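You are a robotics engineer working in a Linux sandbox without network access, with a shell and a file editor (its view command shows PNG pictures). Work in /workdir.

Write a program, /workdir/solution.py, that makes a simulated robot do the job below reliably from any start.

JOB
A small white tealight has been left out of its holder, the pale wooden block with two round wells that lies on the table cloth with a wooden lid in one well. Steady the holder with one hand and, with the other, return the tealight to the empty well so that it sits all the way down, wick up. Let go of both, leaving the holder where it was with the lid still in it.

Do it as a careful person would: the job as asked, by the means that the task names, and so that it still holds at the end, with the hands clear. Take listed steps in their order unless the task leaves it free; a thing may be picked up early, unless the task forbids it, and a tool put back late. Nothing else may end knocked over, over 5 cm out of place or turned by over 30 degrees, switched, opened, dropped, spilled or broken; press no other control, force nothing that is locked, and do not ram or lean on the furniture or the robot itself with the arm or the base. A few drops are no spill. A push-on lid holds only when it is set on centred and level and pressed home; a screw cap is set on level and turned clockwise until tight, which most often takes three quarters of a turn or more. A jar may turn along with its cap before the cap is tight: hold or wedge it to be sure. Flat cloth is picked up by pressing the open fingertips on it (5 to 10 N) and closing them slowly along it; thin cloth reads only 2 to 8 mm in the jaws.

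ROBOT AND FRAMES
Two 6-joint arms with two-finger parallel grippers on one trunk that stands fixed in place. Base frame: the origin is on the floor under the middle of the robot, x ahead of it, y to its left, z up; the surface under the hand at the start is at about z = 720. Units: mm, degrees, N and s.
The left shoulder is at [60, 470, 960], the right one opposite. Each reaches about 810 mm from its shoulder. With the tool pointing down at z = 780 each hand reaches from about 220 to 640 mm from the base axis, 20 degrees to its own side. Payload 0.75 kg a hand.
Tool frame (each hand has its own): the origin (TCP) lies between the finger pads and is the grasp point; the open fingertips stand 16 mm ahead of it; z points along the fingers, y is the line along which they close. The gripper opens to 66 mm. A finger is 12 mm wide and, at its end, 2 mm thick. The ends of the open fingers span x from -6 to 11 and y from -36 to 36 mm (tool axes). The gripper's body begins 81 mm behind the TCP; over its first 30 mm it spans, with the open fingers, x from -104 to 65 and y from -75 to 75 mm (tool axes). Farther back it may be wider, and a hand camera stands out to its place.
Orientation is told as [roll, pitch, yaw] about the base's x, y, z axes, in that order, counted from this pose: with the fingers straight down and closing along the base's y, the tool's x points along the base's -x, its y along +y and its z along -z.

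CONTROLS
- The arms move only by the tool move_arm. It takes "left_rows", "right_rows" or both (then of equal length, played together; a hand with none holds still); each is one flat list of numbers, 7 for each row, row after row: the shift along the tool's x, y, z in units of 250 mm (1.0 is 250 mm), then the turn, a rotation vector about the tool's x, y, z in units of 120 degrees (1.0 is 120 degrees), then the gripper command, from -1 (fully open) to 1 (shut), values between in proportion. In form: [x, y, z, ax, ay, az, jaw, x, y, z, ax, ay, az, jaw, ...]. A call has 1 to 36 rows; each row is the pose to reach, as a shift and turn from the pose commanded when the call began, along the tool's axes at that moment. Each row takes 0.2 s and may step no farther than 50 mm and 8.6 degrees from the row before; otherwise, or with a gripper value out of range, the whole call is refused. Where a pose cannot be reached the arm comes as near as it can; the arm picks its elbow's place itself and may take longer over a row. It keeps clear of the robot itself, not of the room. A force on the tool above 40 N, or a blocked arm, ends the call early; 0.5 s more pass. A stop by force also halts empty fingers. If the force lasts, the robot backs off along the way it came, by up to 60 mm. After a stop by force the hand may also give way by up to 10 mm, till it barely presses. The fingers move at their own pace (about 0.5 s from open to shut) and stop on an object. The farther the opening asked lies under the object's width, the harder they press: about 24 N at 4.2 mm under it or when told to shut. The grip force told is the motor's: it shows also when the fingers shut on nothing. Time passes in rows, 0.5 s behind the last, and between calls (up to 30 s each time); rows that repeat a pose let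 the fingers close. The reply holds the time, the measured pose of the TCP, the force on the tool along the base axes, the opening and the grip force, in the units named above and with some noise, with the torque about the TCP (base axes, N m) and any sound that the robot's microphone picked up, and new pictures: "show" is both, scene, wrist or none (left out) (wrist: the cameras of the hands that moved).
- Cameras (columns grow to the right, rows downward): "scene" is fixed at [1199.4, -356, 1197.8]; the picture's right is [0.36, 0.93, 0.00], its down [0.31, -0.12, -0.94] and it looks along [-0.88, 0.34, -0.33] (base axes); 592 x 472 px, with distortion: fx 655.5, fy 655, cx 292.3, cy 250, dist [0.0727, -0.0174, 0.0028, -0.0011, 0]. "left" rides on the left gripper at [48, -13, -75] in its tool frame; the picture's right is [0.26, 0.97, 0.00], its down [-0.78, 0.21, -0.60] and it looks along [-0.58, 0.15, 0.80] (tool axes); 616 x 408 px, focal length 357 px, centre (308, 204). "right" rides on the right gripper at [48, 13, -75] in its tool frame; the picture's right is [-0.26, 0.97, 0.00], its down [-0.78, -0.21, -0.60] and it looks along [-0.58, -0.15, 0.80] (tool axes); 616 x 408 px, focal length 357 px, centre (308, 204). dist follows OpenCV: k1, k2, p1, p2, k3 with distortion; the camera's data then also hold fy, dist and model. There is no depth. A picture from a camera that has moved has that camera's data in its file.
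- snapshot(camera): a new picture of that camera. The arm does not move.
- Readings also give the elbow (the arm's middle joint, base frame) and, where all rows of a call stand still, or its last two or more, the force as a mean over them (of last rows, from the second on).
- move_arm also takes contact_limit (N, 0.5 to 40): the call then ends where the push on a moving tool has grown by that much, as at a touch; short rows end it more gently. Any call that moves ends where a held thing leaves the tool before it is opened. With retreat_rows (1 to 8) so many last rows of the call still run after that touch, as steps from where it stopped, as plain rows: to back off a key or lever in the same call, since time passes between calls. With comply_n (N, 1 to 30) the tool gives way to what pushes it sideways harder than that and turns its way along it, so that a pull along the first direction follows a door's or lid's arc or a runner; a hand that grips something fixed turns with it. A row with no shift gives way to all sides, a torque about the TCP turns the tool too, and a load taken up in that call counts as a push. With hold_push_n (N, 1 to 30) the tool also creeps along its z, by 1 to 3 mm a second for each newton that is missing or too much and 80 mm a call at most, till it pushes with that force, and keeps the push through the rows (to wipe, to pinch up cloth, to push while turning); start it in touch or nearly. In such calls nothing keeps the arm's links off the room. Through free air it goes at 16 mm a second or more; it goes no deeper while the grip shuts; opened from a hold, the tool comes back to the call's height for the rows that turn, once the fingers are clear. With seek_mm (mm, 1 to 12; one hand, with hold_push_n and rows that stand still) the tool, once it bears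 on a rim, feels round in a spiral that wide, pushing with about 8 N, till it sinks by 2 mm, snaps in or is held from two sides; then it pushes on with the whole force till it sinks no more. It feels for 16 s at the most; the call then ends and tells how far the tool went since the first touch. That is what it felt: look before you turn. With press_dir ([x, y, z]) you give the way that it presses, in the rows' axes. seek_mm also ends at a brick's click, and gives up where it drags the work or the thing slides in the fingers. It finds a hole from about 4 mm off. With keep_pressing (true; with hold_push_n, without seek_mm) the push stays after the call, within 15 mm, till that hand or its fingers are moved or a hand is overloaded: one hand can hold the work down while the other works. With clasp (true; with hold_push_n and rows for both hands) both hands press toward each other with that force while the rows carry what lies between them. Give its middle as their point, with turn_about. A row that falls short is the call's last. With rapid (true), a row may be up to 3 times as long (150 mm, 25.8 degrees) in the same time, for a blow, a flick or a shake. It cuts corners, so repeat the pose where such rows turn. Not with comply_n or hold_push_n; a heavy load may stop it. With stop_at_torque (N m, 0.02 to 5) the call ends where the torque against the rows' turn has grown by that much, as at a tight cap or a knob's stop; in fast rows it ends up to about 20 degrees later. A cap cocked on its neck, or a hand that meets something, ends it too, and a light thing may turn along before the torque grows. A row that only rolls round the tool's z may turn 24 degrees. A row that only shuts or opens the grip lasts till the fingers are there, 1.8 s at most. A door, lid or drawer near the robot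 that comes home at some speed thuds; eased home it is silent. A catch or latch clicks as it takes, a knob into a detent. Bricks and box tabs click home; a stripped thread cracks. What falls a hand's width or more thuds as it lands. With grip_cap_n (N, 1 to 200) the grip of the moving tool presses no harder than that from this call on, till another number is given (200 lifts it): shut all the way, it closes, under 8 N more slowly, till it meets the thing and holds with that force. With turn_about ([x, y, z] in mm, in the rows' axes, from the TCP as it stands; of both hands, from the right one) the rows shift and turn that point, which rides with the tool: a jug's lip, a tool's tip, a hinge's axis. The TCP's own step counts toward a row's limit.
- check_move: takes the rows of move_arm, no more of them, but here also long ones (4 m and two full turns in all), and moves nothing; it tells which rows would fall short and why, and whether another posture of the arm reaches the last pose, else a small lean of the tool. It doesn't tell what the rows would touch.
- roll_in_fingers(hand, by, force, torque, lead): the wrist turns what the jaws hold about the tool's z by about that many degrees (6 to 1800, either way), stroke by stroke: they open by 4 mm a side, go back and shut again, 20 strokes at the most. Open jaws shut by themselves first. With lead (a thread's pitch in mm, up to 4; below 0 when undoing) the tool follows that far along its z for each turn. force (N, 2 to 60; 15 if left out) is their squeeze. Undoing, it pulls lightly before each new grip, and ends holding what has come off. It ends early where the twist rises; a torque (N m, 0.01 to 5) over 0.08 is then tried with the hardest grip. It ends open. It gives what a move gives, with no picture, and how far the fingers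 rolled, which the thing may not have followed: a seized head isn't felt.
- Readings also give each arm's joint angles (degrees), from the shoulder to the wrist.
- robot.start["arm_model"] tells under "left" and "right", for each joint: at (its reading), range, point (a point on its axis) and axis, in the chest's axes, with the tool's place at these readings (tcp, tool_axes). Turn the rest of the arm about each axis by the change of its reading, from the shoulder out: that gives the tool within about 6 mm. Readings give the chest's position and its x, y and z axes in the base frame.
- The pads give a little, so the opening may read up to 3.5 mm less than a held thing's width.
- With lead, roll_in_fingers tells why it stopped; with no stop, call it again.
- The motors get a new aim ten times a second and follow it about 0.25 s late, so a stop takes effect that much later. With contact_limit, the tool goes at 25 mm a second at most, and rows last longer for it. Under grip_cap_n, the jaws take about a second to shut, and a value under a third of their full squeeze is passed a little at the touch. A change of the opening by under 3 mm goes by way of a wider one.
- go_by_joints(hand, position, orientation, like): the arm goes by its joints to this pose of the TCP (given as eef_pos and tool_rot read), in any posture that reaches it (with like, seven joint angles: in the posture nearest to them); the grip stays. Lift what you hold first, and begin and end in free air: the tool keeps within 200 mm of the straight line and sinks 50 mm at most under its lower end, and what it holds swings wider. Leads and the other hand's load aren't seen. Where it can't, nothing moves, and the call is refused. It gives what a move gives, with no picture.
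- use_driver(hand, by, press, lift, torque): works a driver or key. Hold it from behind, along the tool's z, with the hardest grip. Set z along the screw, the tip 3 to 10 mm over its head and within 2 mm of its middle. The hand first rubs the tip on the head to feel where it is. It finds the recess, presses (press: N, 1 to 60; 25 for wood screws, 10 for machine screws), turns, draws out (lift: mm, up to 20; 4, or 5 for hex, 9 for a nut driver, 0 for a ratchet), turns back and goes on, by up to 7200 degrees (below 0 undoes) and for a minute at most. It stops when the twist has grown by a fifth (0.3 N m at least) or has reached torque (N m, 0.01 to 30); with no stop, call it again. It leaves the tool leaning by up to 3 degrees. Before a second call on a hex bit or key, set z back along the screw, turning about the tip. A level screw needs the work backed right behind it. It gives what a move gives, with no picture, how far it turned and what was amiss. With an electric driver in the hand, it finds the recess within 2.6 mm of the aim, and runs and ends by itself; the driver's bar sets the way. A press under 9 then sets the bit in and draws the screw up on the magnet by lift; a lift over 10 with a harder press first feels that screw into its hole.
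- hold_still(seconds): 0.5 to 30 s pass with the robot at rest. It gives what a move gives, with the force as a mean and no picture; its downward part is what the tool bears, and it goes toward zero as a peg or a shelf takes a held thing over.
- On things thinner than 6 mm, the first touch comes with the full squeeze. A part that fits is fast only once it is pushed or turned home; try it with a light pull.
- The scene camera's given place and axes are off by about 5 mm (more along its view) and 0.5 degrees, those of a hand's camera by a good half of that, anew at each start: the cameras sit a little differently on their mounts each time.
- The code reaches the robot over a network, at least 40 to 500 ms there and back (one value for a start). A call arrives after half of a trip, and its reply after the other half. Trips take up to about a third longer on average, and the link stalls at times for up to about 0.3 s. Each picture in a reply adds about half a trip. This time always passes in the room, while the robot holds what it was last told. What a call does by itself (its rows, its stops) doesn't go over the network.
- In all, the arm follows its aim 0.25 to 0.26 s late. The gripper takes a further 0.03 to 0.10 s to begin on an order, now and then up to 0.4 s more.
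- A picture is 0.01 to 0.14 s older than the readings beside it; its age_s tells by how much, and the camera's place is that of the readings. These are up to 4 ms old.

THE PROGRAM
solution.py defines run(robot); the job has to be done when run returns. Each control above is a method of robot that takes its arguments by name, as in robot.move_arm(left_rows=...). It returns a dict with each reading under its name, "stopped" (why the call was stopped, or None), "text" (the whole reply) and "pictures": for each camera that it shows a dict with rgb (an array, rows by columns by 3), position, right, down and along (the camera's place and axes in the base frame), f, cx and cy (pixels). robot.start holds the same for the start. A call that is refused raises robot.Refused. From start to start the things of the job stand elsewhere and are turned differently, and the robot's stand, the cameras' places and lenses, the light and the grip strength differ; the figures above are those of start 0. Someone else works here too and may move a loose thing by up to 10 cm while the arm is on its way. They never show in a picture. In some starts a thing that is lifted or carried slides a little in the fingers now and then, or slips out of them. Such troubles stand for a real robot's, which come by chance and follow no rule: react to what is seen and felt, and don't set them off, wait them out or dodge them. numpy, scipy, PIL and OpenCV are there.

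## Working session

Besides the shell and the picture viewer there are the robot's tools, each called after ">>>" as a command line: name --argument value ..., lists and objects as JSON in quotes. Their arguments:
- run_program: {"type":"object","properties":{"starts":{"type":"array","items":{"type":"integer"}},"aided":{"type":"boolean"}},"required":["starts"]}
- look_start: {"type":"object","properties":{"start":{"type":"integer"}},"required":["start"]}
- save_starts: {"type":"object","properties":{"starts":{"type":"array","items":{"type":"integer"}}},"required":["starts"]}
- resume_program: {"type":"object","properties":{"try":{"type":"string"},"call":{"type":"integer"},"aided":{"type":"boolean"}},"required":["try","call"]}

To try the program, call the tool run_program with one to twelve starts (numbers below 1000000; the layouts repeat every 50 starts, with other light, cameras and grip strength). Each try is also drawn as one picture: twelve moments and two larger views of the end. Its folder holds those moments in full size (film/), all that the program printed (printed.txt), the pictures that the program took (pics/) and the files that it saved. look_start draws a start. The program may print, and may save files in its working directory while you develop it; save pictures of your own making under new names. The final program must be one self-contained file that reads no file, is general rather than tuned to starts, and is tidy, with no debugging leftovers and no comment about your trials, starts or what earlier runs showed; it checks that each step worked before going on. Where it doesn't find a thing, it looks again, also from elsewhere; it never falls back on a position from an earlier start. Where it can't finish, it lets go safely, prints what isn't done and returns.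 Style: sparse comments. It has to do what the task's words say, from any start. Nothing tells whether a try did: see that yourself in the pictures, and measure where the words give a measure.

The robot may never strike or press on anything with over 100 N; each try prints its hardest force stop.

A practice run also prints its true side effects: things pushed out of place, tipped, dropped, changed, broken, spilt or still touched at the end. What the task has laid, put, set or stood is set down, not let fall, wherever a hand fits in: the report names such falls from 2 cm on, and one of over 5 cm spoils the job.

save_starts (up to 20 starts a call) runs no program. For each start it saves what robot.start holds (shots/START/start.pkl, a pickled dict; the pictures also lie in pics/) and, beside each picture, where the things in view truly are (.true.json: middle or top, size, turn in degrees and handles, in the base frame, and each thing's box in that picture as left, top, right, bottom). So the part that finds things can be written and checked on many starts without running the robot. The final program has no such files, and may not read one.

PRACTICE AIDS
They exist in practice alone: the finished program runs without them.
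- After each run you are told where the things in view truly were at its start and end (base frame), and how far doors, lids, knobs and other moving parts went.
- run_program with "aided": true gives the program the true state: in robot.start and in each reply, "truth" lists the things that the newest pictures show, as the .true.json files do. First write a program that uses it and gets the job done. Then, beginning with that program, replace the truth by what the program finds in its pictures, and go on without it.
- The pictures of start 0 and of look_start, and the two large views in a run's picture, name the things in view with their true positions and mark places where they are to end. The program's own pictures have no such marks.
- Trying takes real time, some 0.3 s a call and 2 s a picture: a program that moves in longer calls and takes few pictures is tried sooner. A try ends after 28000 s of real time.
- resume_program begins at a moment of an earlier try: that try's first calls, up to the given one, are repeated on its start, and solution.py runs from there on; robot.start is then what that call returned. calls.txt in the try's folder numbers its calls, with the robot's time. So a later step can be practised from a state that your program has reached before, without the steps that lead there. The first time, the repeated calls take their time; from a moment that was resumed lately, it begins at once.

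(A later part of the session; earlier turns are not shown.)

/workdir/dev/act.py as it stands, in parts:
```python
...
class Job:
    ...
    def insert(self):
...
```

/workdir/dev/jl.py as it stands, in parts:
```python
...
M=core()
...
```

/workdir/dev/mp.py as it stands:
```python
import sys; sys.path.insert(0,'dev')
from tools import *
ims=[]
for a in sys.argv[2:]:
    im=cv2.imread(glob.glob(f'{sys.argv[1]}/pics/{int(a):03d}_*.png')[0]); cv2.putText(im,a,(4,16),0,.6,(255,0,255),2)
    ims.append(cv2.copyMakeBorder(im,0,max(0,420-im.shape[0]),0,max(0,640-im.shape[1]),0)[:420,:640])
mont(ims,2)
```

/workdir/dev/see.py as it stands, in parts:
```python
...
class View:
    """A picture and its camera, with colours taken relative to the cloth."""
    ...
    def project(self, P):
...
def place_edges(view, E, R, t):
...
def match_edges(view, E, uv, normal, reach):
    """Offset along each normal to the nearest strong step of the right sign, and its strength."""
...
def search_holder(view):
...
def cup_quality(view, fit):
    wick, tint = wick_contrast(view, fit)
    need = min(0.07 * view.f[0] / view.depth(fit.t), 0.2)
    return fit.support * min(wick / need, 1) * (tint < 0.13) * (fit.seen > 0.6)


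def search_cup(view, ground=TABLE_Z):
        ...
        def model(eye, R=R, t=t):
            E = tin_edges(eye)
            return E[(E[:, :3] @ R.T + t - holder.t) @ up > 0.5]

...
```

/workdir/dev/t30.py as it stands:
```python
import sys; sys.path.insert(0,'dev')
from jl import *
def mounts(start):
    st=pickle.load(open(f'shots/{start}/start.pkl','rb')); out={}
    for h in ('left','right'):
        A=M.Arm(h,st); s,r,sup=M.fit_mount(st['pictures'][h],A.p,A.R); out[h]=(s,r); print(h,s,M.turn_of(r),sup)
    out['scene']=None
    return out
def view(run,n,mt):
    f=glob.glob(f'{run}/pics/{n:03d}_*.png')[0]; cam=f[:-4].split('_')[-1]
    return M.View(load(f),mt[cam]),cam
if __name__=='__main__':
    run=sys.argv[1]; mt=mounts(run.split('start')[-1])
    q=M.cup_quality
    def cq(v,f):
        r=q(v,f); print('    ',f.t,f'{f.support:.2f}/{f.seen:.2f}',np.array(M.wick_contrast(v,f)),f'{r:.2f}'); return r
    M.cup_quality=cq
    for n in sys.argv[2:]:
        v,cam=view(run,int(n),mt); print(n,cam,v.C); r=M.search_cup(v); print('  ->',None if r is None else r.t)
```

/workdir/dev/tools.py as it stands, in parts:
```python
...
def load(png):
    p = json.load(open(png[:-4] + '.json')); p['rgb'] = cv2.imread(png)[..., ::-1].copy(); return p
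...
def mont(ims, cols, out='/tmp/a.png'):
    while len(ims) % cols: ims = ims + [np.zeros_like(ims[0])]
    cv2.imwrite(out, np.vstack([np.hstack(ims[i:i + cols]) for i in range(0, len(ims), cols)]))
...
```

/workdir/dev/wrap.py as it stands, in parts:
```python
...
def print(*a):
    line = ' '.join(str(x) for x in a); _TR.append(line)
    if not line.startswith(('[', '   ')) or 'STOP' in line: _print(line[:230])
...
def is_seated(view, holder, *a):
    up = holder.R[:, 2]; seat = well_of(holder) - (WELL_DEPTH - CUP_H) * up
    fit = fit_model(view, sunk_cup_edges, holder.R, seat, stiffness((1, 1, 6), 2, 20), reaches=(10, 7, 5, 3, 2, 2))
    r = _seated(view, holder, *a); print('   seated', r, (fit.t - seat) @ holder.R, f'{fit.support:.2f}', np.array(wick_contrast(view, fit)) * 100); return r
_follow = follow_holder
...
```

```bash
cd /workdir && cat > dev/t31.py <<'E'
import sys; sys.path.insert(0,'dev')
from t30 import *
def show(pic,v,fit,model,zoom=4,size=(150,110),label=''):
    im=np.ascontiguousarray(pic['rgb'][...,::-1]); c=v.project(fit.t-6*M.UP); o=np.round(c-np.array(size)/2)
    A=np.array([[zoom,0,-o[0]*zoom],[0,zoom,-o[1]*zoom]],float)
    im=cv2.warpAffine(im,A,(size[0]*zoom,size[1]*zoom),flags=cv2.INTER_CUBIC)
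    E=model(fit.R.T@(v.C-fit.t)); P,uv,n=M.place_edges(v,E,fit.R,fit.t); off,s=M.match_edges(v,E,uv,n,2)
    for u,r,w in zip(uv,off,s):
        col=(255,0,0) if w<.012 else (0,255,0) if abs(r)<1 else (0,0,255)
        cv2.circle(im,tuple(np.round((u-o)*zoom*8).astype(int)),12,col,-1,cv2.LINE_AA,3)
    cv2.putText(im,label+f' {fit.support:.2f}',(4,14),0,.5,(255,0,255),1); return im
if __name__=='__main__':
    run=sys.argv[1]; mt=mounts(run.split('start')[-1]); ims=[]
    q=M.cup_quality
    for n in sys.argv[2:]:
        fits=[]
        def cq(v,f): fits.append(f); return q(v,f)
        M.cup_quality=cq
        v,cam=view(run,int(n),mt); M.search_cup(v); pic=load(glob.glob(f'{run}/pics/{int(n):03d}_*.png')[0])
        ims.append(show(pic,v,fits[0],M.cup_edges,label=n))
    mont(ims,2)
E
python3 dev/t31.py runs/040_start1028 14 15 19 20
```

```text
left [-1.18  1.55  2.67] [ 0.11  0.11 -0.01] 0.9861111111111112
right [-1.54  0.34  3.74] [ 0.18 -0.17  0.27] 1.0
```

View /tmp/a.png

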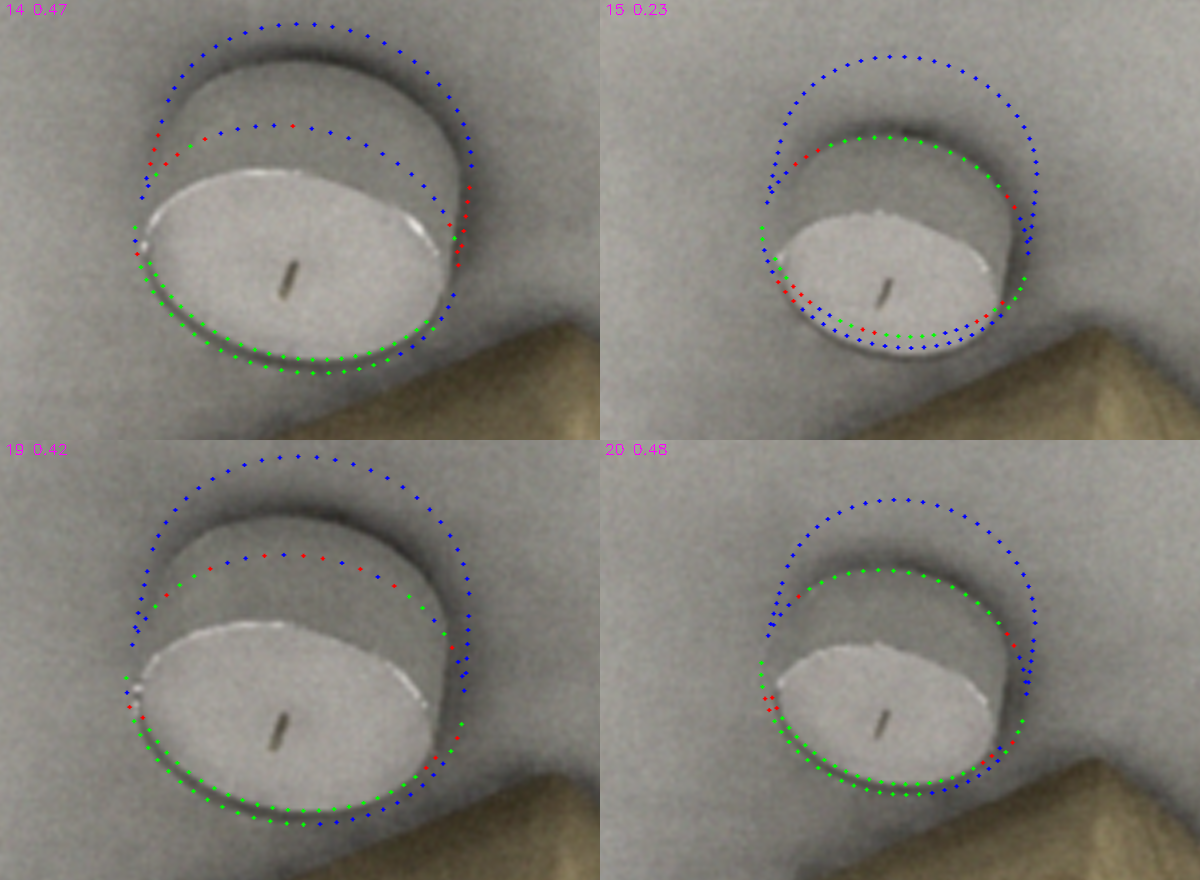

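```bash
cd /workdir && cat > dev/t32.py <<'E'
import sys; sys.path.insert(0,'dev')
from t31 import *
run=sys.argv[1]; mt=mounts(run.split('start')[-1])
for n in sys.argv[2:]:
    v,cam=view(run,int(n),mt); h=M.search_holder(v)
    print(n,cam,'holder',None if h is None else (h.t,h.R[:2,2]*57.3,round(h.support,2)))
    for g in (740,730,720,710,700,690):
        c=M.search_cup(v,g); print('    ',g,None if c is None else (c.t,c.R[:2,2]*57.3,round(c.support,2),round(M.cup_quality(v,c),2)))
E
python3 dev/t32.py runs/040_start1028 11 12 14 15 19 20; python3 dev/mp.py runs/040_start1032 42 45 46 48 56 58 66 68
```

```text
left [-1.18  1.55  2.67] [ 0.11  0.11 -0.01] 0.9861111111111112
right [-1.54  0.34  3.74] [ 0.18 -0.17  0.27] 1.0
11 left holder (array([473.84, -94.02, 735.05]), array([ 0.74, -2.91]), np.float64(0.94))
     740 None
     730 None
     720 None
     710 None
     700 None
     690 None
12 left holder None
     740 None
     730 None
     720 None
     710 None
     700 None
     690 None
14 left holder (array([475.71, -96.12, 738.  ]), array([ 0.88, -3.02]), np.float64(0.96))
     740 None
     730 None
     720 None
     710 (array([409.42, -59.78, 725.95]), array([ 0.04, -3.11]), np.float64(0.84), np.float64(0.84))
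     700 (array([409.45, -59.8 , 725.91]), array([ 0.03, -3.08]), np.float64(0.84), np.float64(0.84))
     690 (array([414.72, -64.49, 721.66]), array([ 3.78, -3.95]), np.float64(0.58), np.float64(0.58))
15 left holder (array([475.09, -96.27, 733.77]), array([ 1.09, -2.86]), np.float64(0.98))
     740 None
     730 None
     720 None
     710 (array([407.61, -58.18, 723.47]), array([ 0.64, -2.88]), np.float64(0.82), np.float64(0.82))
     700 (array([407.68, -58.26, 723.38]), array([ 0.62, -2.85]), np.float64(0.82), np.float64(0.82))
     690 (array([407.75, -58.35, 723.26]), array([ 0.58, -2.8 ]), np.float64(0.82), np.float64(0.82))
19 left holder None
     740 None
     730 None
     720 None
     710 (array([409.52, -59.85, 725.7 ]), array([-0.02, -2.65]), np.float64(0.83), np.float64(0.83))
     700 (array([409.54, -59.88, 725.67]), array([-0.03, -2.63]), np.float64(0.83), np.float64(0.83))
     690 (array([409.57, -59.9 , 725.63]), array([-0.04, -2.61]), np.float64(0.83), np.float64(0.83))
20 left holder (array([475.47, -96.79, 733.53]), array([ 1.02, -2.67]), np.float64(0.98))
     740 None
     730 None
     720 None
     710 (array([407.61, -58.54, 723.38]), array([ 0.2, -3.1]), np.float64(0.82), np.float64(0.82))
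     700 (array([407.7 , -58.65, 723.25]), array([ 0.18, -3.05]), np.float64(0.82), np.float64(0.82))
     690 (array([407.77, -58.75, 723.13]), array([ 0.15, -3.  ]), np.float64(0.82), np.float64(0.82))
```

View /tmp/a.png

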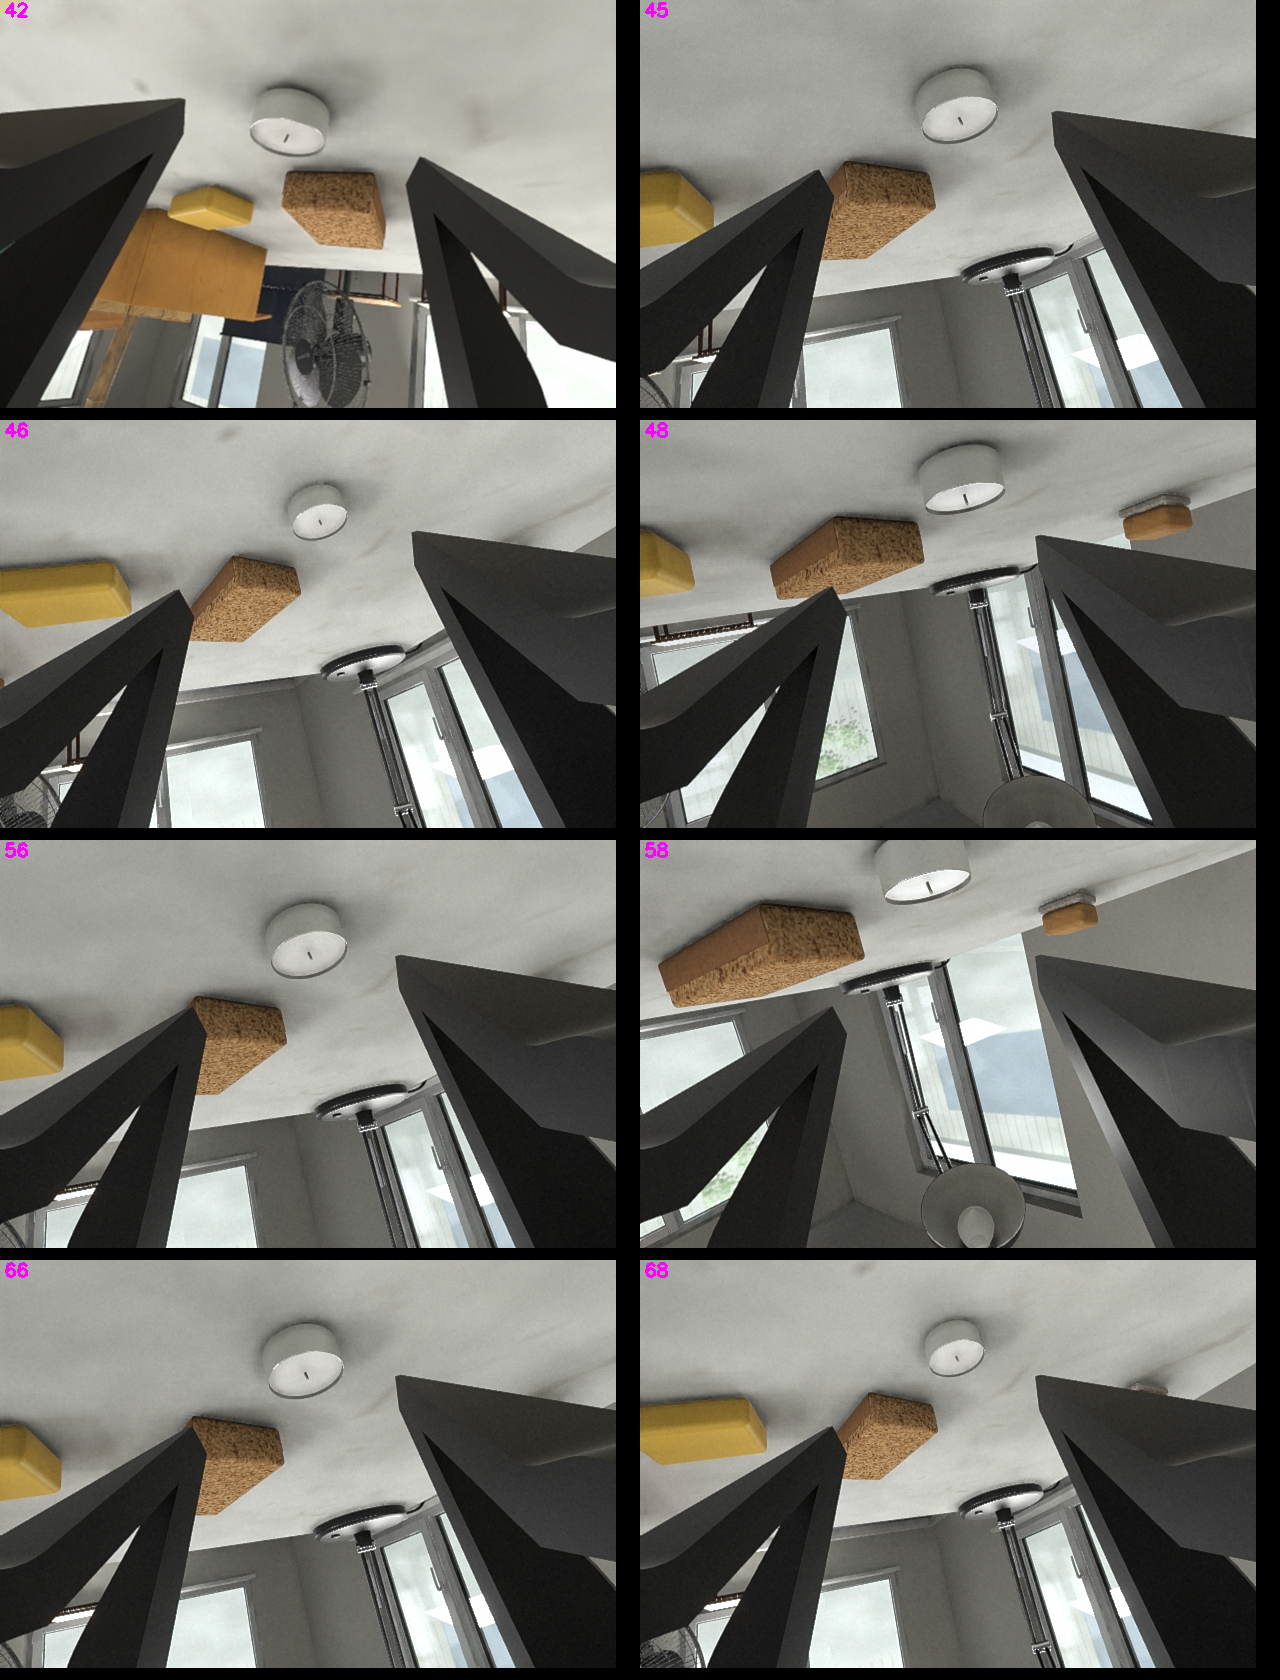

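```bash
cd /workdir && python3 dev/t32.py runs/040_start1032 11 42 45 46 48 56 58 66 68 69 84 86 87 88 89 90 91 93 94 95 96 2>&1 | sed 's/np.float64//g; s/array//g'; python3 dev/t32.py runs/040_start1031 2 4 5 6 7 2>&1 | grep -v '^   ' | sed 's/np.float64//g; s/array//g'; ls runs/040_start1031/pics/*.png | head -30 | xargs -n1 basename | tr '\n' ' '
```

```text
left [ 1.9  -1.13  1.09] [0.06 0.12 0.08] 0.9861111111111112
right [ 2.34 -4.42  0.61] [ 0.17 -0.08  0.19] 0.9583333333333334
11 left holder None
     740 (([558.64,  73.24, 727.77]), ([ 3.14, -2.62]), (0.7), (0.7))
     730 None
     720 (([561.74,  73.51, 725.87]), ([ 1.93, -2.24]), (0.83), (0.83))
     710 (([561.73,  73.48, 725.87]), ([ 2.05, -2.49]), (0.84), (0.84))
     700 (([561.84,  73.47, 725.8 ]), ([ 1.98, -2.47]), (0.83), (0.83))
     690 (([561.94,  73.5 , 725.73]), ([ 1.87, -2.32]), (0.84), (0.84))
42 left holder None
     740 None
     730 None
     720 (([599.56, -17.68, 724.17]), ([ 2.17, -1.77]), (0.9), (0.9))
     710 (([599.58, -17.69, 724.16]), ([ 2.16, -1.77]), (0.89), (0.89))
     700 (([599.61, -17.72, 724.13]), ([ 2.15, -1.75]), (0.88), (0.88))
     690 (([599.64, -17.74, 724.1 ]), ([ 2.13, -1.73]), (0.88), (0.88))
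45 right holder None
     740 (([573.52, -37.  , 737.71]), ([-10.16,  -3.35]), (0.51), (0.51))
     730 (([595.5 , -21.  , 723.99]), ([-0.43,  5.29]), (0.95), (0.95))
     720 None
     710 (([595.53, -20.98, 723.96]), ([-0.44,  5.28]), (0.95), (0.95))
     700 (([595.55, -20.97, 723.95]), ([-0.45,  5.27]), (0.95), (0.95))
     690 (([595.56, -20.96, 723.93]), ([-0.45,  5.26]), (0.95), (0.95))
46 right holder None
     740 (([562.54, -44.28, 743.98]), ([-8.9 , -3.14]), (0.52), (0.52))
     730 (([592.83, -21.66, 720.21]), ([-0.35,  4.86]), (0.95), (0.95))
     720 (([570.52, -38.1 , 737.24]), ([-7.81, -1.31]), (0.55), (0.55))
     710 (([592.98, -21.55, 720.05]), ([-0.41,  4.82]), (0.96), (0.96))
     700 (([593.07, -21.49, 719.96]), ([-0.44,  4.79]), (0.96), (0.96))
     690 (([593.15, -21.44, 719.88]), ([-0.47,  4.77]), (0.96), (0.96))
48 right holder None
     740 (([635.22,  42.66, 750.93]), ([-3.58, -0.77]), (0.54), (0.54))
     730 None
     720 None
     710 (([587.88,  -9.08, 721.04]), ([-0.55,  4.58]), (0.94), (0.94))
     700 (([587.9 ,  -9.06, 721.03]), ([-0.56,  4.57]), (0.94), (0.94))
     690 (([587.94,  -9.03, 721.01]), ([-0.57,  4.57]), (0.94), (0.94))
56 right holder None
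     740 None
     730 (([595.6 , -20.97, 724.17]), ([-0.42,  5.39]), (0.95), (0.95))
     720 (([579.9 , -32.87, 734.37]), ([-6.1, -2.7]), (0.5), (0.5))
     710 (([595.55, -20.98, 724.21]), ([-0.42,  5.47]), (0.94), (0.94))
     700 (([595.57, -20.97, 724.2 ]), ([-0.43,  5.46]), (0.94), (0.94))
     690 (([595.59, -20.96, 724.18]), ([-0.43,  5.45]), (0.94), (0.94))
58 right holder None
     740 None
     730 (([685.56,  49.7 , 743.  ]), ([-4.31,  1.57]), (0.56), (0.56))
     720 None
     710 (([593.83, -14.07, 719.27]), ([-1.54,  5.02]), (0.94), (0.94))
     700 (([593.87, -14.03, 719.25]), ([-1.55,  5.01]), (0.94), (0.94))
     690 (([593.9 , -14.  , 719.23]), ([-1.55,  5.  ]), (0.94), (0.94))
66 right holder None
     740 None
     730 (([718.96, 140.8 , 750.65]), ([ 0.6 , -0.92]), (0.52), (0.52))
     720 None
     710 (([595.93, -20.88, 724.13]), ([-0.61,  5.27]), (0.95), (0.95))
     700 (([595.96, -20.86, 724.1 ]), ([-0.63,  5.26]), (0.95), (0.95))
     690 (([595.97, -20.86, 724.09]), ([-0.63,  5.26]), (0.95), (0.95))
68 right holder None
     740 (([563.39, -43.75, 744.16]), ([-8.92, -3.05]), (0.52), (0.52))
     730 (([593.31, -21.54, 720.38]), ([-0.55,  4.93]), (0.98), (0.98))
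     720 (([572.39, -37.14, 736.5 ]), ([-7.69, -1.78]), (0.55), (0.55))
     710 (([593.47, -21.43, 720.2 ]), ([-0.57,  4.83]), (0.98), (0.98))
     700 (([593.58, -21.36, 720.09]), ([-0.61,  4.79]), (0.98), (0.98))
     690 (([593.64, -21.31, 720.02]), ([-0.63,  4.77]), (0.98), (0.98))
69 right holder None
     740 None
     730 (([647.44,  55.97, 748.02]), ([-2.82,  2.9 ]), (0.6), (0.6))
     720 None
     710 (([587.61,  -7.77, 721.53]), ([-0.65,  4.53]), (0.93), (0.93))
     700 (([587.64,  -7.75, 721.51]), ([-0.66,  4.53]), (0.93), (0.93))
     690 (([587.67,  -7.72, 721.5 ]), ([-0.67,  4.52]), (0.94), (0.94))
84 left holder None
     740 None
     730 None
     720 (([599.3 , -16.55, 724.71]), ([ 2.43, -1.95]), (0.89), (0.89))
     710 (([599.31, -16.56, 724.7 ]), ([ 2.41, -1.98]), (0.89), (0.89))
     700 (([599.34, -16.58, 724.67]), ([ 2.4 , -1.96]), (0.89), (0.89))
     690 (([599.38, -16.6 , 724.63]), ([ 2.39, -1.92]), (0.89), (0.89))
86 left holder None
     740 None
     730 (([598.95, -19.93, 725.52]), ([ 2.36, -1.71]), (0.82), (0.82))
     720 (([600.03, -21.3 , 724.71]), ([ 2.19, -2.5 ]), (0.73), (0.73))
     710 (([598.91, -19.91, 725.58]), ([ 2.44, -1.79]), (0.83), (0.83))
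     700 (([598.92, -19.91, 725.56]), ([ 2.43, -1.77]), (0.82), (0.82))
     690 (([600.89, -21.28, 724.38]), ([ 2.82, -1.7 ]), (0.67), (0.67))
87 left holder None
     740 None
     730 None
     720 (([592.67, -11.87, 732.6 ]), ([ 3.35, -4.43]), (0.54), (0.54))
     710 (([600.48, -20.27, 727.09]), ([ 2.91, -2.25]), (0.85), (0.85))
     700 (([600.49, -20.28, 727.09]), ([ 2.9 , -2.25]), (0.85), (0.85))
     690 None
88 left holder None
     740 None
     730 None
     720 (([591.14,  -9.95, 733.69]), ([ 4.07, -4.21]), (0.54), (0.54))
     710 (([600.82, -20.44, 727.52]), ([ 2.83, -2.16]), (0.88), (0.88))
     700 (([600.83, -20.45, 727.52]), ([ 2.82, -2.16]), (0.89), (0.89))
     690 None
89 left holder None
     740 None
     730 None
     720 None
     710 (([598.15, -18.18, 728.09]), ([ 1.05, -0.54]), (0.54), (0.54))
     700 (([600.72, -20.53, 727.54]), ([ 2.73, -2.27]), (0.9), (0.9))
     690 None
90 left holder None
     740 None
     730 None
     720 None
     710 (([598.18, -18.38, 728.01]), ([ 0.85, -0.43]), (0.54), (0.54))
     700 (([600.65, -20.59, 727.6 ]), ([ 2.77, -2.27]), (0.87), (0.87))
     690 None
91 left holder None
     740 None
     730 None
     720 (([591.82, -11.15, 733.39]), ([ 3.49, -4.44]), (0.5), (0.5))
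     710 (([600.68, -20.73, 727.67]), ([ 2.78, -2.31]), (0.91), (0.91))
     700 (([600.69, -20.73, 727.67]), ([ 2.77, -2.31]), (0.91), (0.91))
     690 None
93 left holder None
     740 None
     730 None
     720 None
     710 (([600.59, -20.77, 727.71]), ([ 2.79, -2.25]), (0.89), (0.89))
     700 (([600.59, -20.77, 727.71]), ([ 2.79, -2.25]), (0.89), (0.89))
     690 None
94 left holder None
     740 None
     730 None
     720 (([592.  , -11.41, 733.17]), ([ 3.9 , -4.21]), (0.51), (0.51))
     710 (([600.69, -20.72, 727.73]), ([ 2.87, -2.19]), (0.87), (0.87))
     700 (([600.7 , -20.73, 727.73]), ([ 2.88, -2.18]), (0.88), (0.88))
     690 None
95 left holder None
     740 None
     730 None
     720 None
     710 (([600.88, -20.73, 727.73]), ([ 2.83, -2.27]), (0.9), (0.9))
     700 (([600.89, -20.73, 727.73]), ([ 2.83, -2.26]), (0.9), (0.9))
     690 None
96 left holder None
     740 None
     730 None
     720 (([591.27, -10.26, 733.39]), ([ 4.48, -3.34]), (0.5), (0.5))
     710 (([600.95, -20.74, 727.71]), ([ 2.86, -2.22]), (0.91), (0.91))
     700 (([600.96, -20.74, 727.71]), ([ 2.86, -2.22]), (0.9), (0.9))
     690 None
left [ 2.21 -0.44 -0.49] [0.15 0.04 0.06] 1.0
right [ 1.95 -0.51  4.42] [-0.09 -0.08  0.11] 0.9722222222222222
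2 right holder None
4 scene holder (([472.1 , -12.08, 747.63]), ([-0.25, -0.05]), (1.0))
5 left holder (([479.58,   2.96, 751.61]), ([2.76, 3.29]), (1.0))
6 left holder (([478.57,   1.54, 752.91]), ([2.81, 3.34]), (1.0))
Traceback (most recent call last):
  File "/workdir/dev/t32.py", line 5, in <module>
  File "/workdir/dev/t30.py", line 10, in view
IndexError: list index out of range
000_left.png 000_right.png 000_scene.png 001_scene.png 002_right.png 004_scene.png 005_left.png 006_left.png 008_left.png 009_left.png 011_left.png 012_left.png 013_left.png 015_left.png 016_left.png 019_right.png 028_scene.png 029_left.png 030_left.png 032_left.png 033_left.png 035_left.png 036_left.png 037_left.png 039_left.png 040_left.png 043_right.png 044_right.png 046_right.png 047_right.png 
```

```bash
cd /workdir && ls runs | sed 's/_.*//' | sort | uniq -c | tr '\n' ' '; ls runs/*/pics/*_left.png runs/*/pics/*_right.png | wc -l; cat > dev/corp.py <<'E'
import sys; sys.path.insert(0,'dev')
from jl import *
import multiprocessing as mp, time, random
cv2.setNumThreads(1)
def heavy(f):
    pic=load(f); v=M.View(pic); out=dict(f=f,cup=None,holder=None)
    cs=[c for g in (732,724,716,708,700) if (c:=M.search_cup(v,g))]
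    if cs:
        c=max(cs,key=lambda c:M.cup_quality(v,c)); out['cup']=(c.R,c.t,c.support,c.seen,M.cup_quality(v,c))
    hs=[]
    for dz in (0,10,20,-10):
        p=dict(pic); p['position']=np.array(pic['position'])+[0,0,dz]; h=M.search_holder(M.View(p))
        if h: hs.append(h._replace(t=h.t-[0,0,dz]))
        if dz==0: out['holder0']=h is not None
    if hs:
        h=max(hs,key=lambda h:h.support*h.seen); out['holder']=tuple(h)
    c=M.search_cup(v); out['cup0']=None if c is None else (c.t,M.cup_quality(v,c))
    out['C']=v.C
    return out
if __name__=='__main__':
    fs=[]
    for run in sorted(glob.glob('runs/0[234]*')):
        for f in sorted(glob.glob(run+'/pics/*_left.png')+glob.glob(run+'/pics/*_right.png')):
            n=int(os.path.basename(f)[:3]); j=json.load(open(f[:-4]+'.json'))
            if 0<n<=22 and j['position'][2]>815: fs.append(f)
    print(len(fs)); random.seed(0); random.shuffle(fs); fs=fs[:560]
    fs+=[f for f in sorted(glob.glob('runs/040_start10[23][28]/pics/*_[lr]*.png'))[::3] if f not in fs]
    t=time.time()
    with mp.Pool(2) as P: res=P.map(heavy,fs,chunksize=8)
    print(time.time()-t); pickle.dump(res,open('dev/corp.pkl','wb'))
E
OMP_NUM_THREADS=1 OPENBLAS_NUM_THREADS=1 python3 dev/corp.py
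```

```text
      1 002       3 003       3 004       1 005       1 006       3 007       4 008       1 009       5 010       2 011      12 012      12 013      12 014      12 015       1 016      12 017      12 018      12 019       2 020      12 021      12 022      12 023       1 025       6 026       1 027       1 028       3 030       9 031       6 032       6 033      12 034      12 035      12 036       2 037      10 038      10 039      12 040 9228
971
577.0450093746185
```

```bash
cd /workdir && python3 - <<'E'
import pickle,numpy as np
np.set_printoptions(precision=1,suppress=True,linewidth=200)
R=pickle.load(open('dev/corp.pkl','rb')); print(len(R))
q=np.array([r['cup'][4] if r['cup'] else 0 for r in R]); print(np.histogram(q,bins=[0,.5,.55,.6,.65,.7,.75,.8,.85,.9,1.01]))
G=[r for r in R if r['cup'] and r['cup'][4]>.72]
z=np.array([r['cup'][1][2] for r in G]); print('z',np.percentile(z,[0,1,5,25,50,75,95,99,100]))
t=np.array([np.hypot(*r['cup'][0][:2,2])*57.3 for r in G]); print('tilt',np.percentile(t,[0,1,5,25,50,75,95,99,100]))
miss=[r for r in G if r['cup0'] is None]; wrong=[r for r in G if r['cup0'] is not None and np.linalg.norm(r['cup0'][0]-r['cup'][1])>4]
print(len(G),'missed',len(miss),'wrong',len(wrong))
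for r in miss+wrong: print(r['f'],r['cup'][1],r['cup'][0][:2,2]*57.3,round(r['cup'][4],2),r['cup0'])
H=[r for r in R if r['holder']]; print('holder',len(H),'missed at 0:',sum(not r['holder0'] for r in H))
z=np.array([r['holder'][1][2] for r in H]); print('z',np.percentile(z,[0,1,5,25,50,75,95,99,100]))
t=np.array([np.hypot(*r['holder'][0][:2,2])*57.3 for r in H]); print('tilt',np.percentile(t,[0,1,5,25,50,75,95,99,100]))
for r in H:
    if not r['holder0']: print(r['f'],r['holder'][1],r['holder'][0][:2,2]*57.3,np.round(r['holder'][2:],2)*100,np.linalg.norm(r['C']-r['holder'][1]).round())
E
```

```text
606
(array([320,   1,   1,   4,   6,  12,  13,  26,  56, 167]), array([0. , 0.5, 0.6, 0.6, 0.7, 0.7, 0.8, 0.8, 0.8, 0.9, 1. ]))
z [709.2 712.4 722.3 729.5 734.8 738.5 746.2 755.  761.3]
tilt [ 0.2  0.3  0.6  1.6  2.5  3.3  5.1  6.9 11.9]
267 missed 24 wrong 28
runs/040_start1027/pics/021_left.png [363.6  17.3 721.5] [-0.5 -3.2] 0.93 None
runs/040_start1028/pics/014_left.png [408.  -57.2 725.7] [-0. -3.] 0.84 None
runs/021_start269/pics/021_left.png [335.7  80.9 731.6] [-0.5 -2.2] 0.8 None
runs/040_start1028/pics/015_left.png [406.1 -55.7 723.4] [ 0.6 -2.8] 0.83 None
runs/040_start1028/pics/019_left.png [408.1 -57.3 725.5] [-0.1 -2.5] 0.84 None
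runs/040_start1028/pics/024_left.png [408.  -57.3 725.9] [-0.  -2.8] 0.82 None
runs/040_start1028/pics/029_left.png [407.6 -57.3 725.8] [ 0.  -3.4] 0.84 None
runs/040_start1028/pics/034_left.png [408.2 -57.7 725.4] [ 0.4 -2.1] 0.85 None
runs/040_start1028/pics/039_left.png [407.7 -57.8 725.5] [ 0.1 -3. ] 0.85 None
runs/040_start1028/pics/044_left.png [408.1 -57.4 725.7] [ 0.5 -3. ] 0.89 None
runs/040_start1028/pics/049_left.png [408.1 -57.2 725.8] [ 0.3 -3.1] 0.86 None
runs/040_start1028/pics/054_left.png [408.1 -57.4 725.3] [ 0.2 -2.2] 0.88 None
runs/040_start1028/pics/059_left.png [408.1 -57.3 725.4] [ 0.2 -2.5] 0.85 None
runs/040_start1028/pics/069_left.png [407.4 -57.5 725.9] [-0.1 -3.3] 0.85 None
runs/040_start1028/pics/074_left.png [408.4 -57.2 725.4] [-0.1 -2.5] 0.84 None
runs/040_start1028/pics/079_left.png [408.1 -57.4 725.8] [-0.  -2.8] 0.85 None
runs/040_start1028/pics/084_left.png [408.1 -57.5 725.6] [ 0.2 -2.6] 0.84 None
runs/040_start1028/pics/089_left.png [408.  -57.4 725.5] [-0.1 -2.8] 0.85 None
runs/040_start1032/pics/058_right.png [595.7 -16.6 723.6] [-1.8  5. ] 0.94 None
runs/040_start1032/pics/066_right.png [598.6 -22.7 728.5] [-0.9  5.3] 0.95 None
runs/040_start1032/pics/091_left.png [599.1 -21.9 729.5] [ 2.8 -2.2] 0.91 None
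runs/040_start1032/pics/107_left.png [599.  -17.  721.2] [ 2.  -2.2] 0.72 None
runs/040_start1032/pics/124_right.png [598.4 -22.7 728.8] [-0.8  5.2] 0.96 None
runs/040_start1032/pics/134_right.png [589.1 -11.7 725.3] [-0.6  4.6] 0.93 None
runs/034_start24/pics/002_right.png [291.2  94.6 713.9] [-1.5  1.7] 0.76 (array([465.2,  63.8, 737.5]), np.float64(0.5016196770034732))
runs/022_start29/pics/002_right.png [309.9  -1.7 761.3] [ 1.7 -4.7] 0.91 (array([277. , 163.4, 728.2]), np.float64(0.8143363008179285))
runs/040_start1034/pics/002_right.png [478.4 122.4 709.7] [0.5 3.5] 0.78 (array([666.1,  96.9, 735.1]), np.float64(0.7647972260927783))
runs/026_start49/pics/002_right.png [436.7 164.8 718.1] [-1.9  1.8] 0.82 (array([451.6,  19. , 752.6]), np.float64(0.5819208603930373))
runs/036_start1018/pics/002_right.png [517.8 157.  736. ] [-1.5 -1.7] 0.82 (array([513.7, 139.6, 739.6]), np.float64(0.7969425853858866))
runs/022_start21/pics/002_right.png [224.9  89.5 717.1] [-1.2 -1.5] 0.85 (array([227.7,  80.9, 719.8]), np.float64(0.82558006100739))
runs/022_start26/pics/002_right.png [367.7 251.9 730. ] [ 3.  -0.5] 0.76 (array([368.8, 236.1, 733.4]), np.float64(0.7218901916769945))
runs/021_start269/pics/002_right.png [351.9 156.  733.9] [ 3.  -0.5] 0.78 (array([351.9, 150.8, 735.2]), np.float64(0.759385412908641))
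runs/040_start1031/pics/002_right.png [562.  164.6 709.6] [1.7 2.9] 0.79 (array([686.2, 125.3, 736.4]), np.float64(0.7656888521823969))
runs/040_start1029/pics/002_right.png [277.4 184.3 729.3] [-3.1  8.1] 0.74 (array([276. , 189.9, 728. ]), np.float64(0.7396430342632839))
runs/040_start1025/pics/002_right.png [548.4 177.  728.5] [ 2.8 -4.2] 0.82 (array([539.5, 152.6, 734.1]), np.float64(0.7836160863492768))
runs/040_start1034/pics/014_left.png [502.2 117.3 742.4] [-1.1  1.4] 0.9 (array([506.1, 114.8, 740.3]), np.float64(0.6575656185996047))
runs/034_start33/pics/002_right.png [405.8 173.9 721.9] [0.7 1.7] 0.78 (array([405.8, 164. , 724.4]), np.float64(0.7519374718709753))
runs/032_start537/pics/006_right.png [ 272.6 -103.4  738.3] [ 2.5 -2.4] 0.8 (array([276.8, -94. , 731.2]), np.float64(0.7340386522050303))
runs/036_start1017/pics/002_right.png [721.4  88.4 752.7] [-2.6 11.3] 0.73 (array([531.7,  71.2, 727.5]), np.float64(0.7291557303572012))
runs/040_start1024/pics/002_right.png [289.1 108.2 716.2] [-3.2  2.5] 0.72 (array([299.6,  59.9, 729.5]), np.float64(0.5766848687005455))
runs/036_start1014/pics/002_right.png [544.7 127.9 749.3] [-1.  -2.1] 0.76 (array([546.7, 133.4, 748.2]), np.float64(0.7826488562743985))
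runs/035_start1002/pics/002_right.png [652.4 216.1 709.2] [8.6 8.3] 0.95 (array([536.9,  -1.6, 754.6]), np.float64(0.9042090132570793))
runs/023_start40/pics/002_right.png [440.2 137.1 719.1] [-1.7  2.3] 0.75 (array([434.8,  23.7, 747.9]), np.float64(0.5463496021121934))
runs/040_start1027/pics/002_right.png [418.1 102.  757.6] [ 0.6 -2.5] 0.76 (array([409.4, 173.5, 747.4]), np.float64(0.6770841658128235))
runs/040_start1028/pics/064_left.png [408.1 -57.4 725.8] [-0. -3.] 0.84 (array([405.7, -53.9, 728.3]), np.float64(0.5278866953630774))
runs/040_start1032/pics/045_right.png [598.1 -22.8 728.3] [-0.7  5.3] 0.95 (array([581.8, -35.4, 738.8]), np.float64(0.5135920895677832))
runs/040_start1032/pics/088_left.png [599.2 -21.7 729.3] [ 2.8 -2. ] 0.89 (array([592.2, -14.2, 733.9]), np.float64(0.5450308830936086))
runs/040_start1032/pics/095_left.png [599.3 -21.9 729.5] [ 2.8 -2.1] 0.9 (array([593.6, -15.8, 732.9]), np.float64(0.5693681393140421))
runs/040_start1032/pics/141_right.png [598.3 -22.5 728.5] [-0.8  5.3] 0.96 (array([590.3, -28.5, 733.5]), np.float64(0.5337596381083133))
runs/040_start1032/pics/161_left.png [599.  -22.  729.3] [ 2.5 -2.3] 0.91 (array([592.9, -15.4, 733.3]), np.float64(0.5660252651844381))
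runs/040_start1032/pics/164_left.png [599.  -21.8 729.5] [ 2.7 -2.1] 0.89 (array([593.1, -15.9, 733.2]), np.float64(0.5616535203258762))
runs/040_start1032/pics/168_left.png [599.1 -21.8 729.4] [ 2.6 -2.2] 0.94 (array([593.5, -15.9, 732.8]), np.float64(0.5882738896711031))
holder 353 missed at 0: 26
z [726.6 733.7 737.7 744.4 748.9 753.8 762.  770.4 773.8]
tilt [ 0.5  0.6  0.9  1.7  2.3  3.2  5.   8.4 28. ]
runs/040_start1032/pics/018_left.png [471.1   1.7 743.9] [ 2.3 -2.4] [99. 79.] 152.0
runs/022_start27/pics/012_left.png [ 467.4 -101.8  732.4] [ 0.7 -3. ] [97. 95.] 364.0
runs/040_start1027/pics/021_left.png [ 465.8 -105.2  726.8] [ 0.3 -3.3] [98. 96.] 441.0
runs/040_start1028/pics/012_left.png [472.5 -93.8 741.5] [ 0.7 -2.9] [94. 86.] 151.0
runs/040_start1028/pics/017_left.png [472.9 -93.2 742.1] [ 0.6 -2.9] [98. 89.] 151.0
runs/026_start48/pics/014_left.png [660.5   1.  770.4] [ 6.4 -2.6] [ 79. 100.] 364.0
runs/021_start263/pics/012_left.png [472.6 -49.2 740.2] [-1.8 -5. ] [97. 95.] 215.0
runs/040_start1031/pics/002_right.png [445.7   3.6 737.7] [2.  2.8] [99. 89.] 233.0
runs/036_start1013/pics/019_left.png [474.  -45.8 741.9] [-1.5 -5.2] [97. 80.] 153.0
runs/022_start24/pics/012_left.png [369.2 -44.4 741.2] [-0.6 -2.4] [98. 90.] 307.0
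runs/036_start1013/pics/012_left.png [473.4 -47.6 742.1] [-1.4 -5.1] [97. 88.] 152.0
runs/036_start1018/pics/014_left.png [ 725.5 -123.9  742.4] [ 8.  -1.3] [ 65. 100.] 464.0
runs/021_start263/pics/009_left.png [472.5 -49.8 740.4] [-1.7 -4.7] [93. 96.] 213.0
runs/021_start263/pics/014_left.png [474.3 -48.  743.6] [-1.8 -5.1] [95. 86.] 151.0
runs/032_start637/pics/003_right.png [ 217.2 -298.6  745.6] [ 0.5 -1.5] [96. 55.] 357.0
runs/021_start263/pics/011_left.png [470.9 -49.7 735.6] [-1.6 -4.7] [94. 96.] 284.0
runs/022_start24/pics/014_left.png [368.7 -43.6 742.1] [-0.5 -2.4] [96. 72.] 285.0
runs/034_start24/pics/014_left.png [367.7 -43.8 742.1] [-0.6 -2.3] [98. 70.] 284.0
runs/038_start24/pics/015_left.png [368.1 -44.4 740.7] [-0.8 -2.4] [98. 69.] 320.0
runs/022_start28/pics/021_left.png [ 470.1 -102.9  733.6] [ 1.3 -2.6] [98. 94.] 299.0
runs/040_start1028/pics/019_left.png [474.4 -93.7 737.8] [ 0.8 -2.8] [97. 93.] 244.0
runs/040_start1028/pics/049_left.png [474.5 -93.6 737.7] [ 0.8 -2.7] [96. 92.] 243.0
runs/040_start1028/pics/054_left.png [473.9 -93.3 737.9] [ 0.9 -2.7] [98. 94.] 240.0
runs/040_start1028/pics/059_left.png [474.2 -93.5 737.6] [ 0.7 -2.7] [97. 94.] 243.0
runs/040_start1028/pics/074_left.png [474.5 -93.2 737.8] [ 0.8 -2.6] [99. 92.] 243.0
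runs/040_start1032/pics/005_right.png [455.    8.  748.3] [-1.   1.6] [100. 100.] 142.0
```

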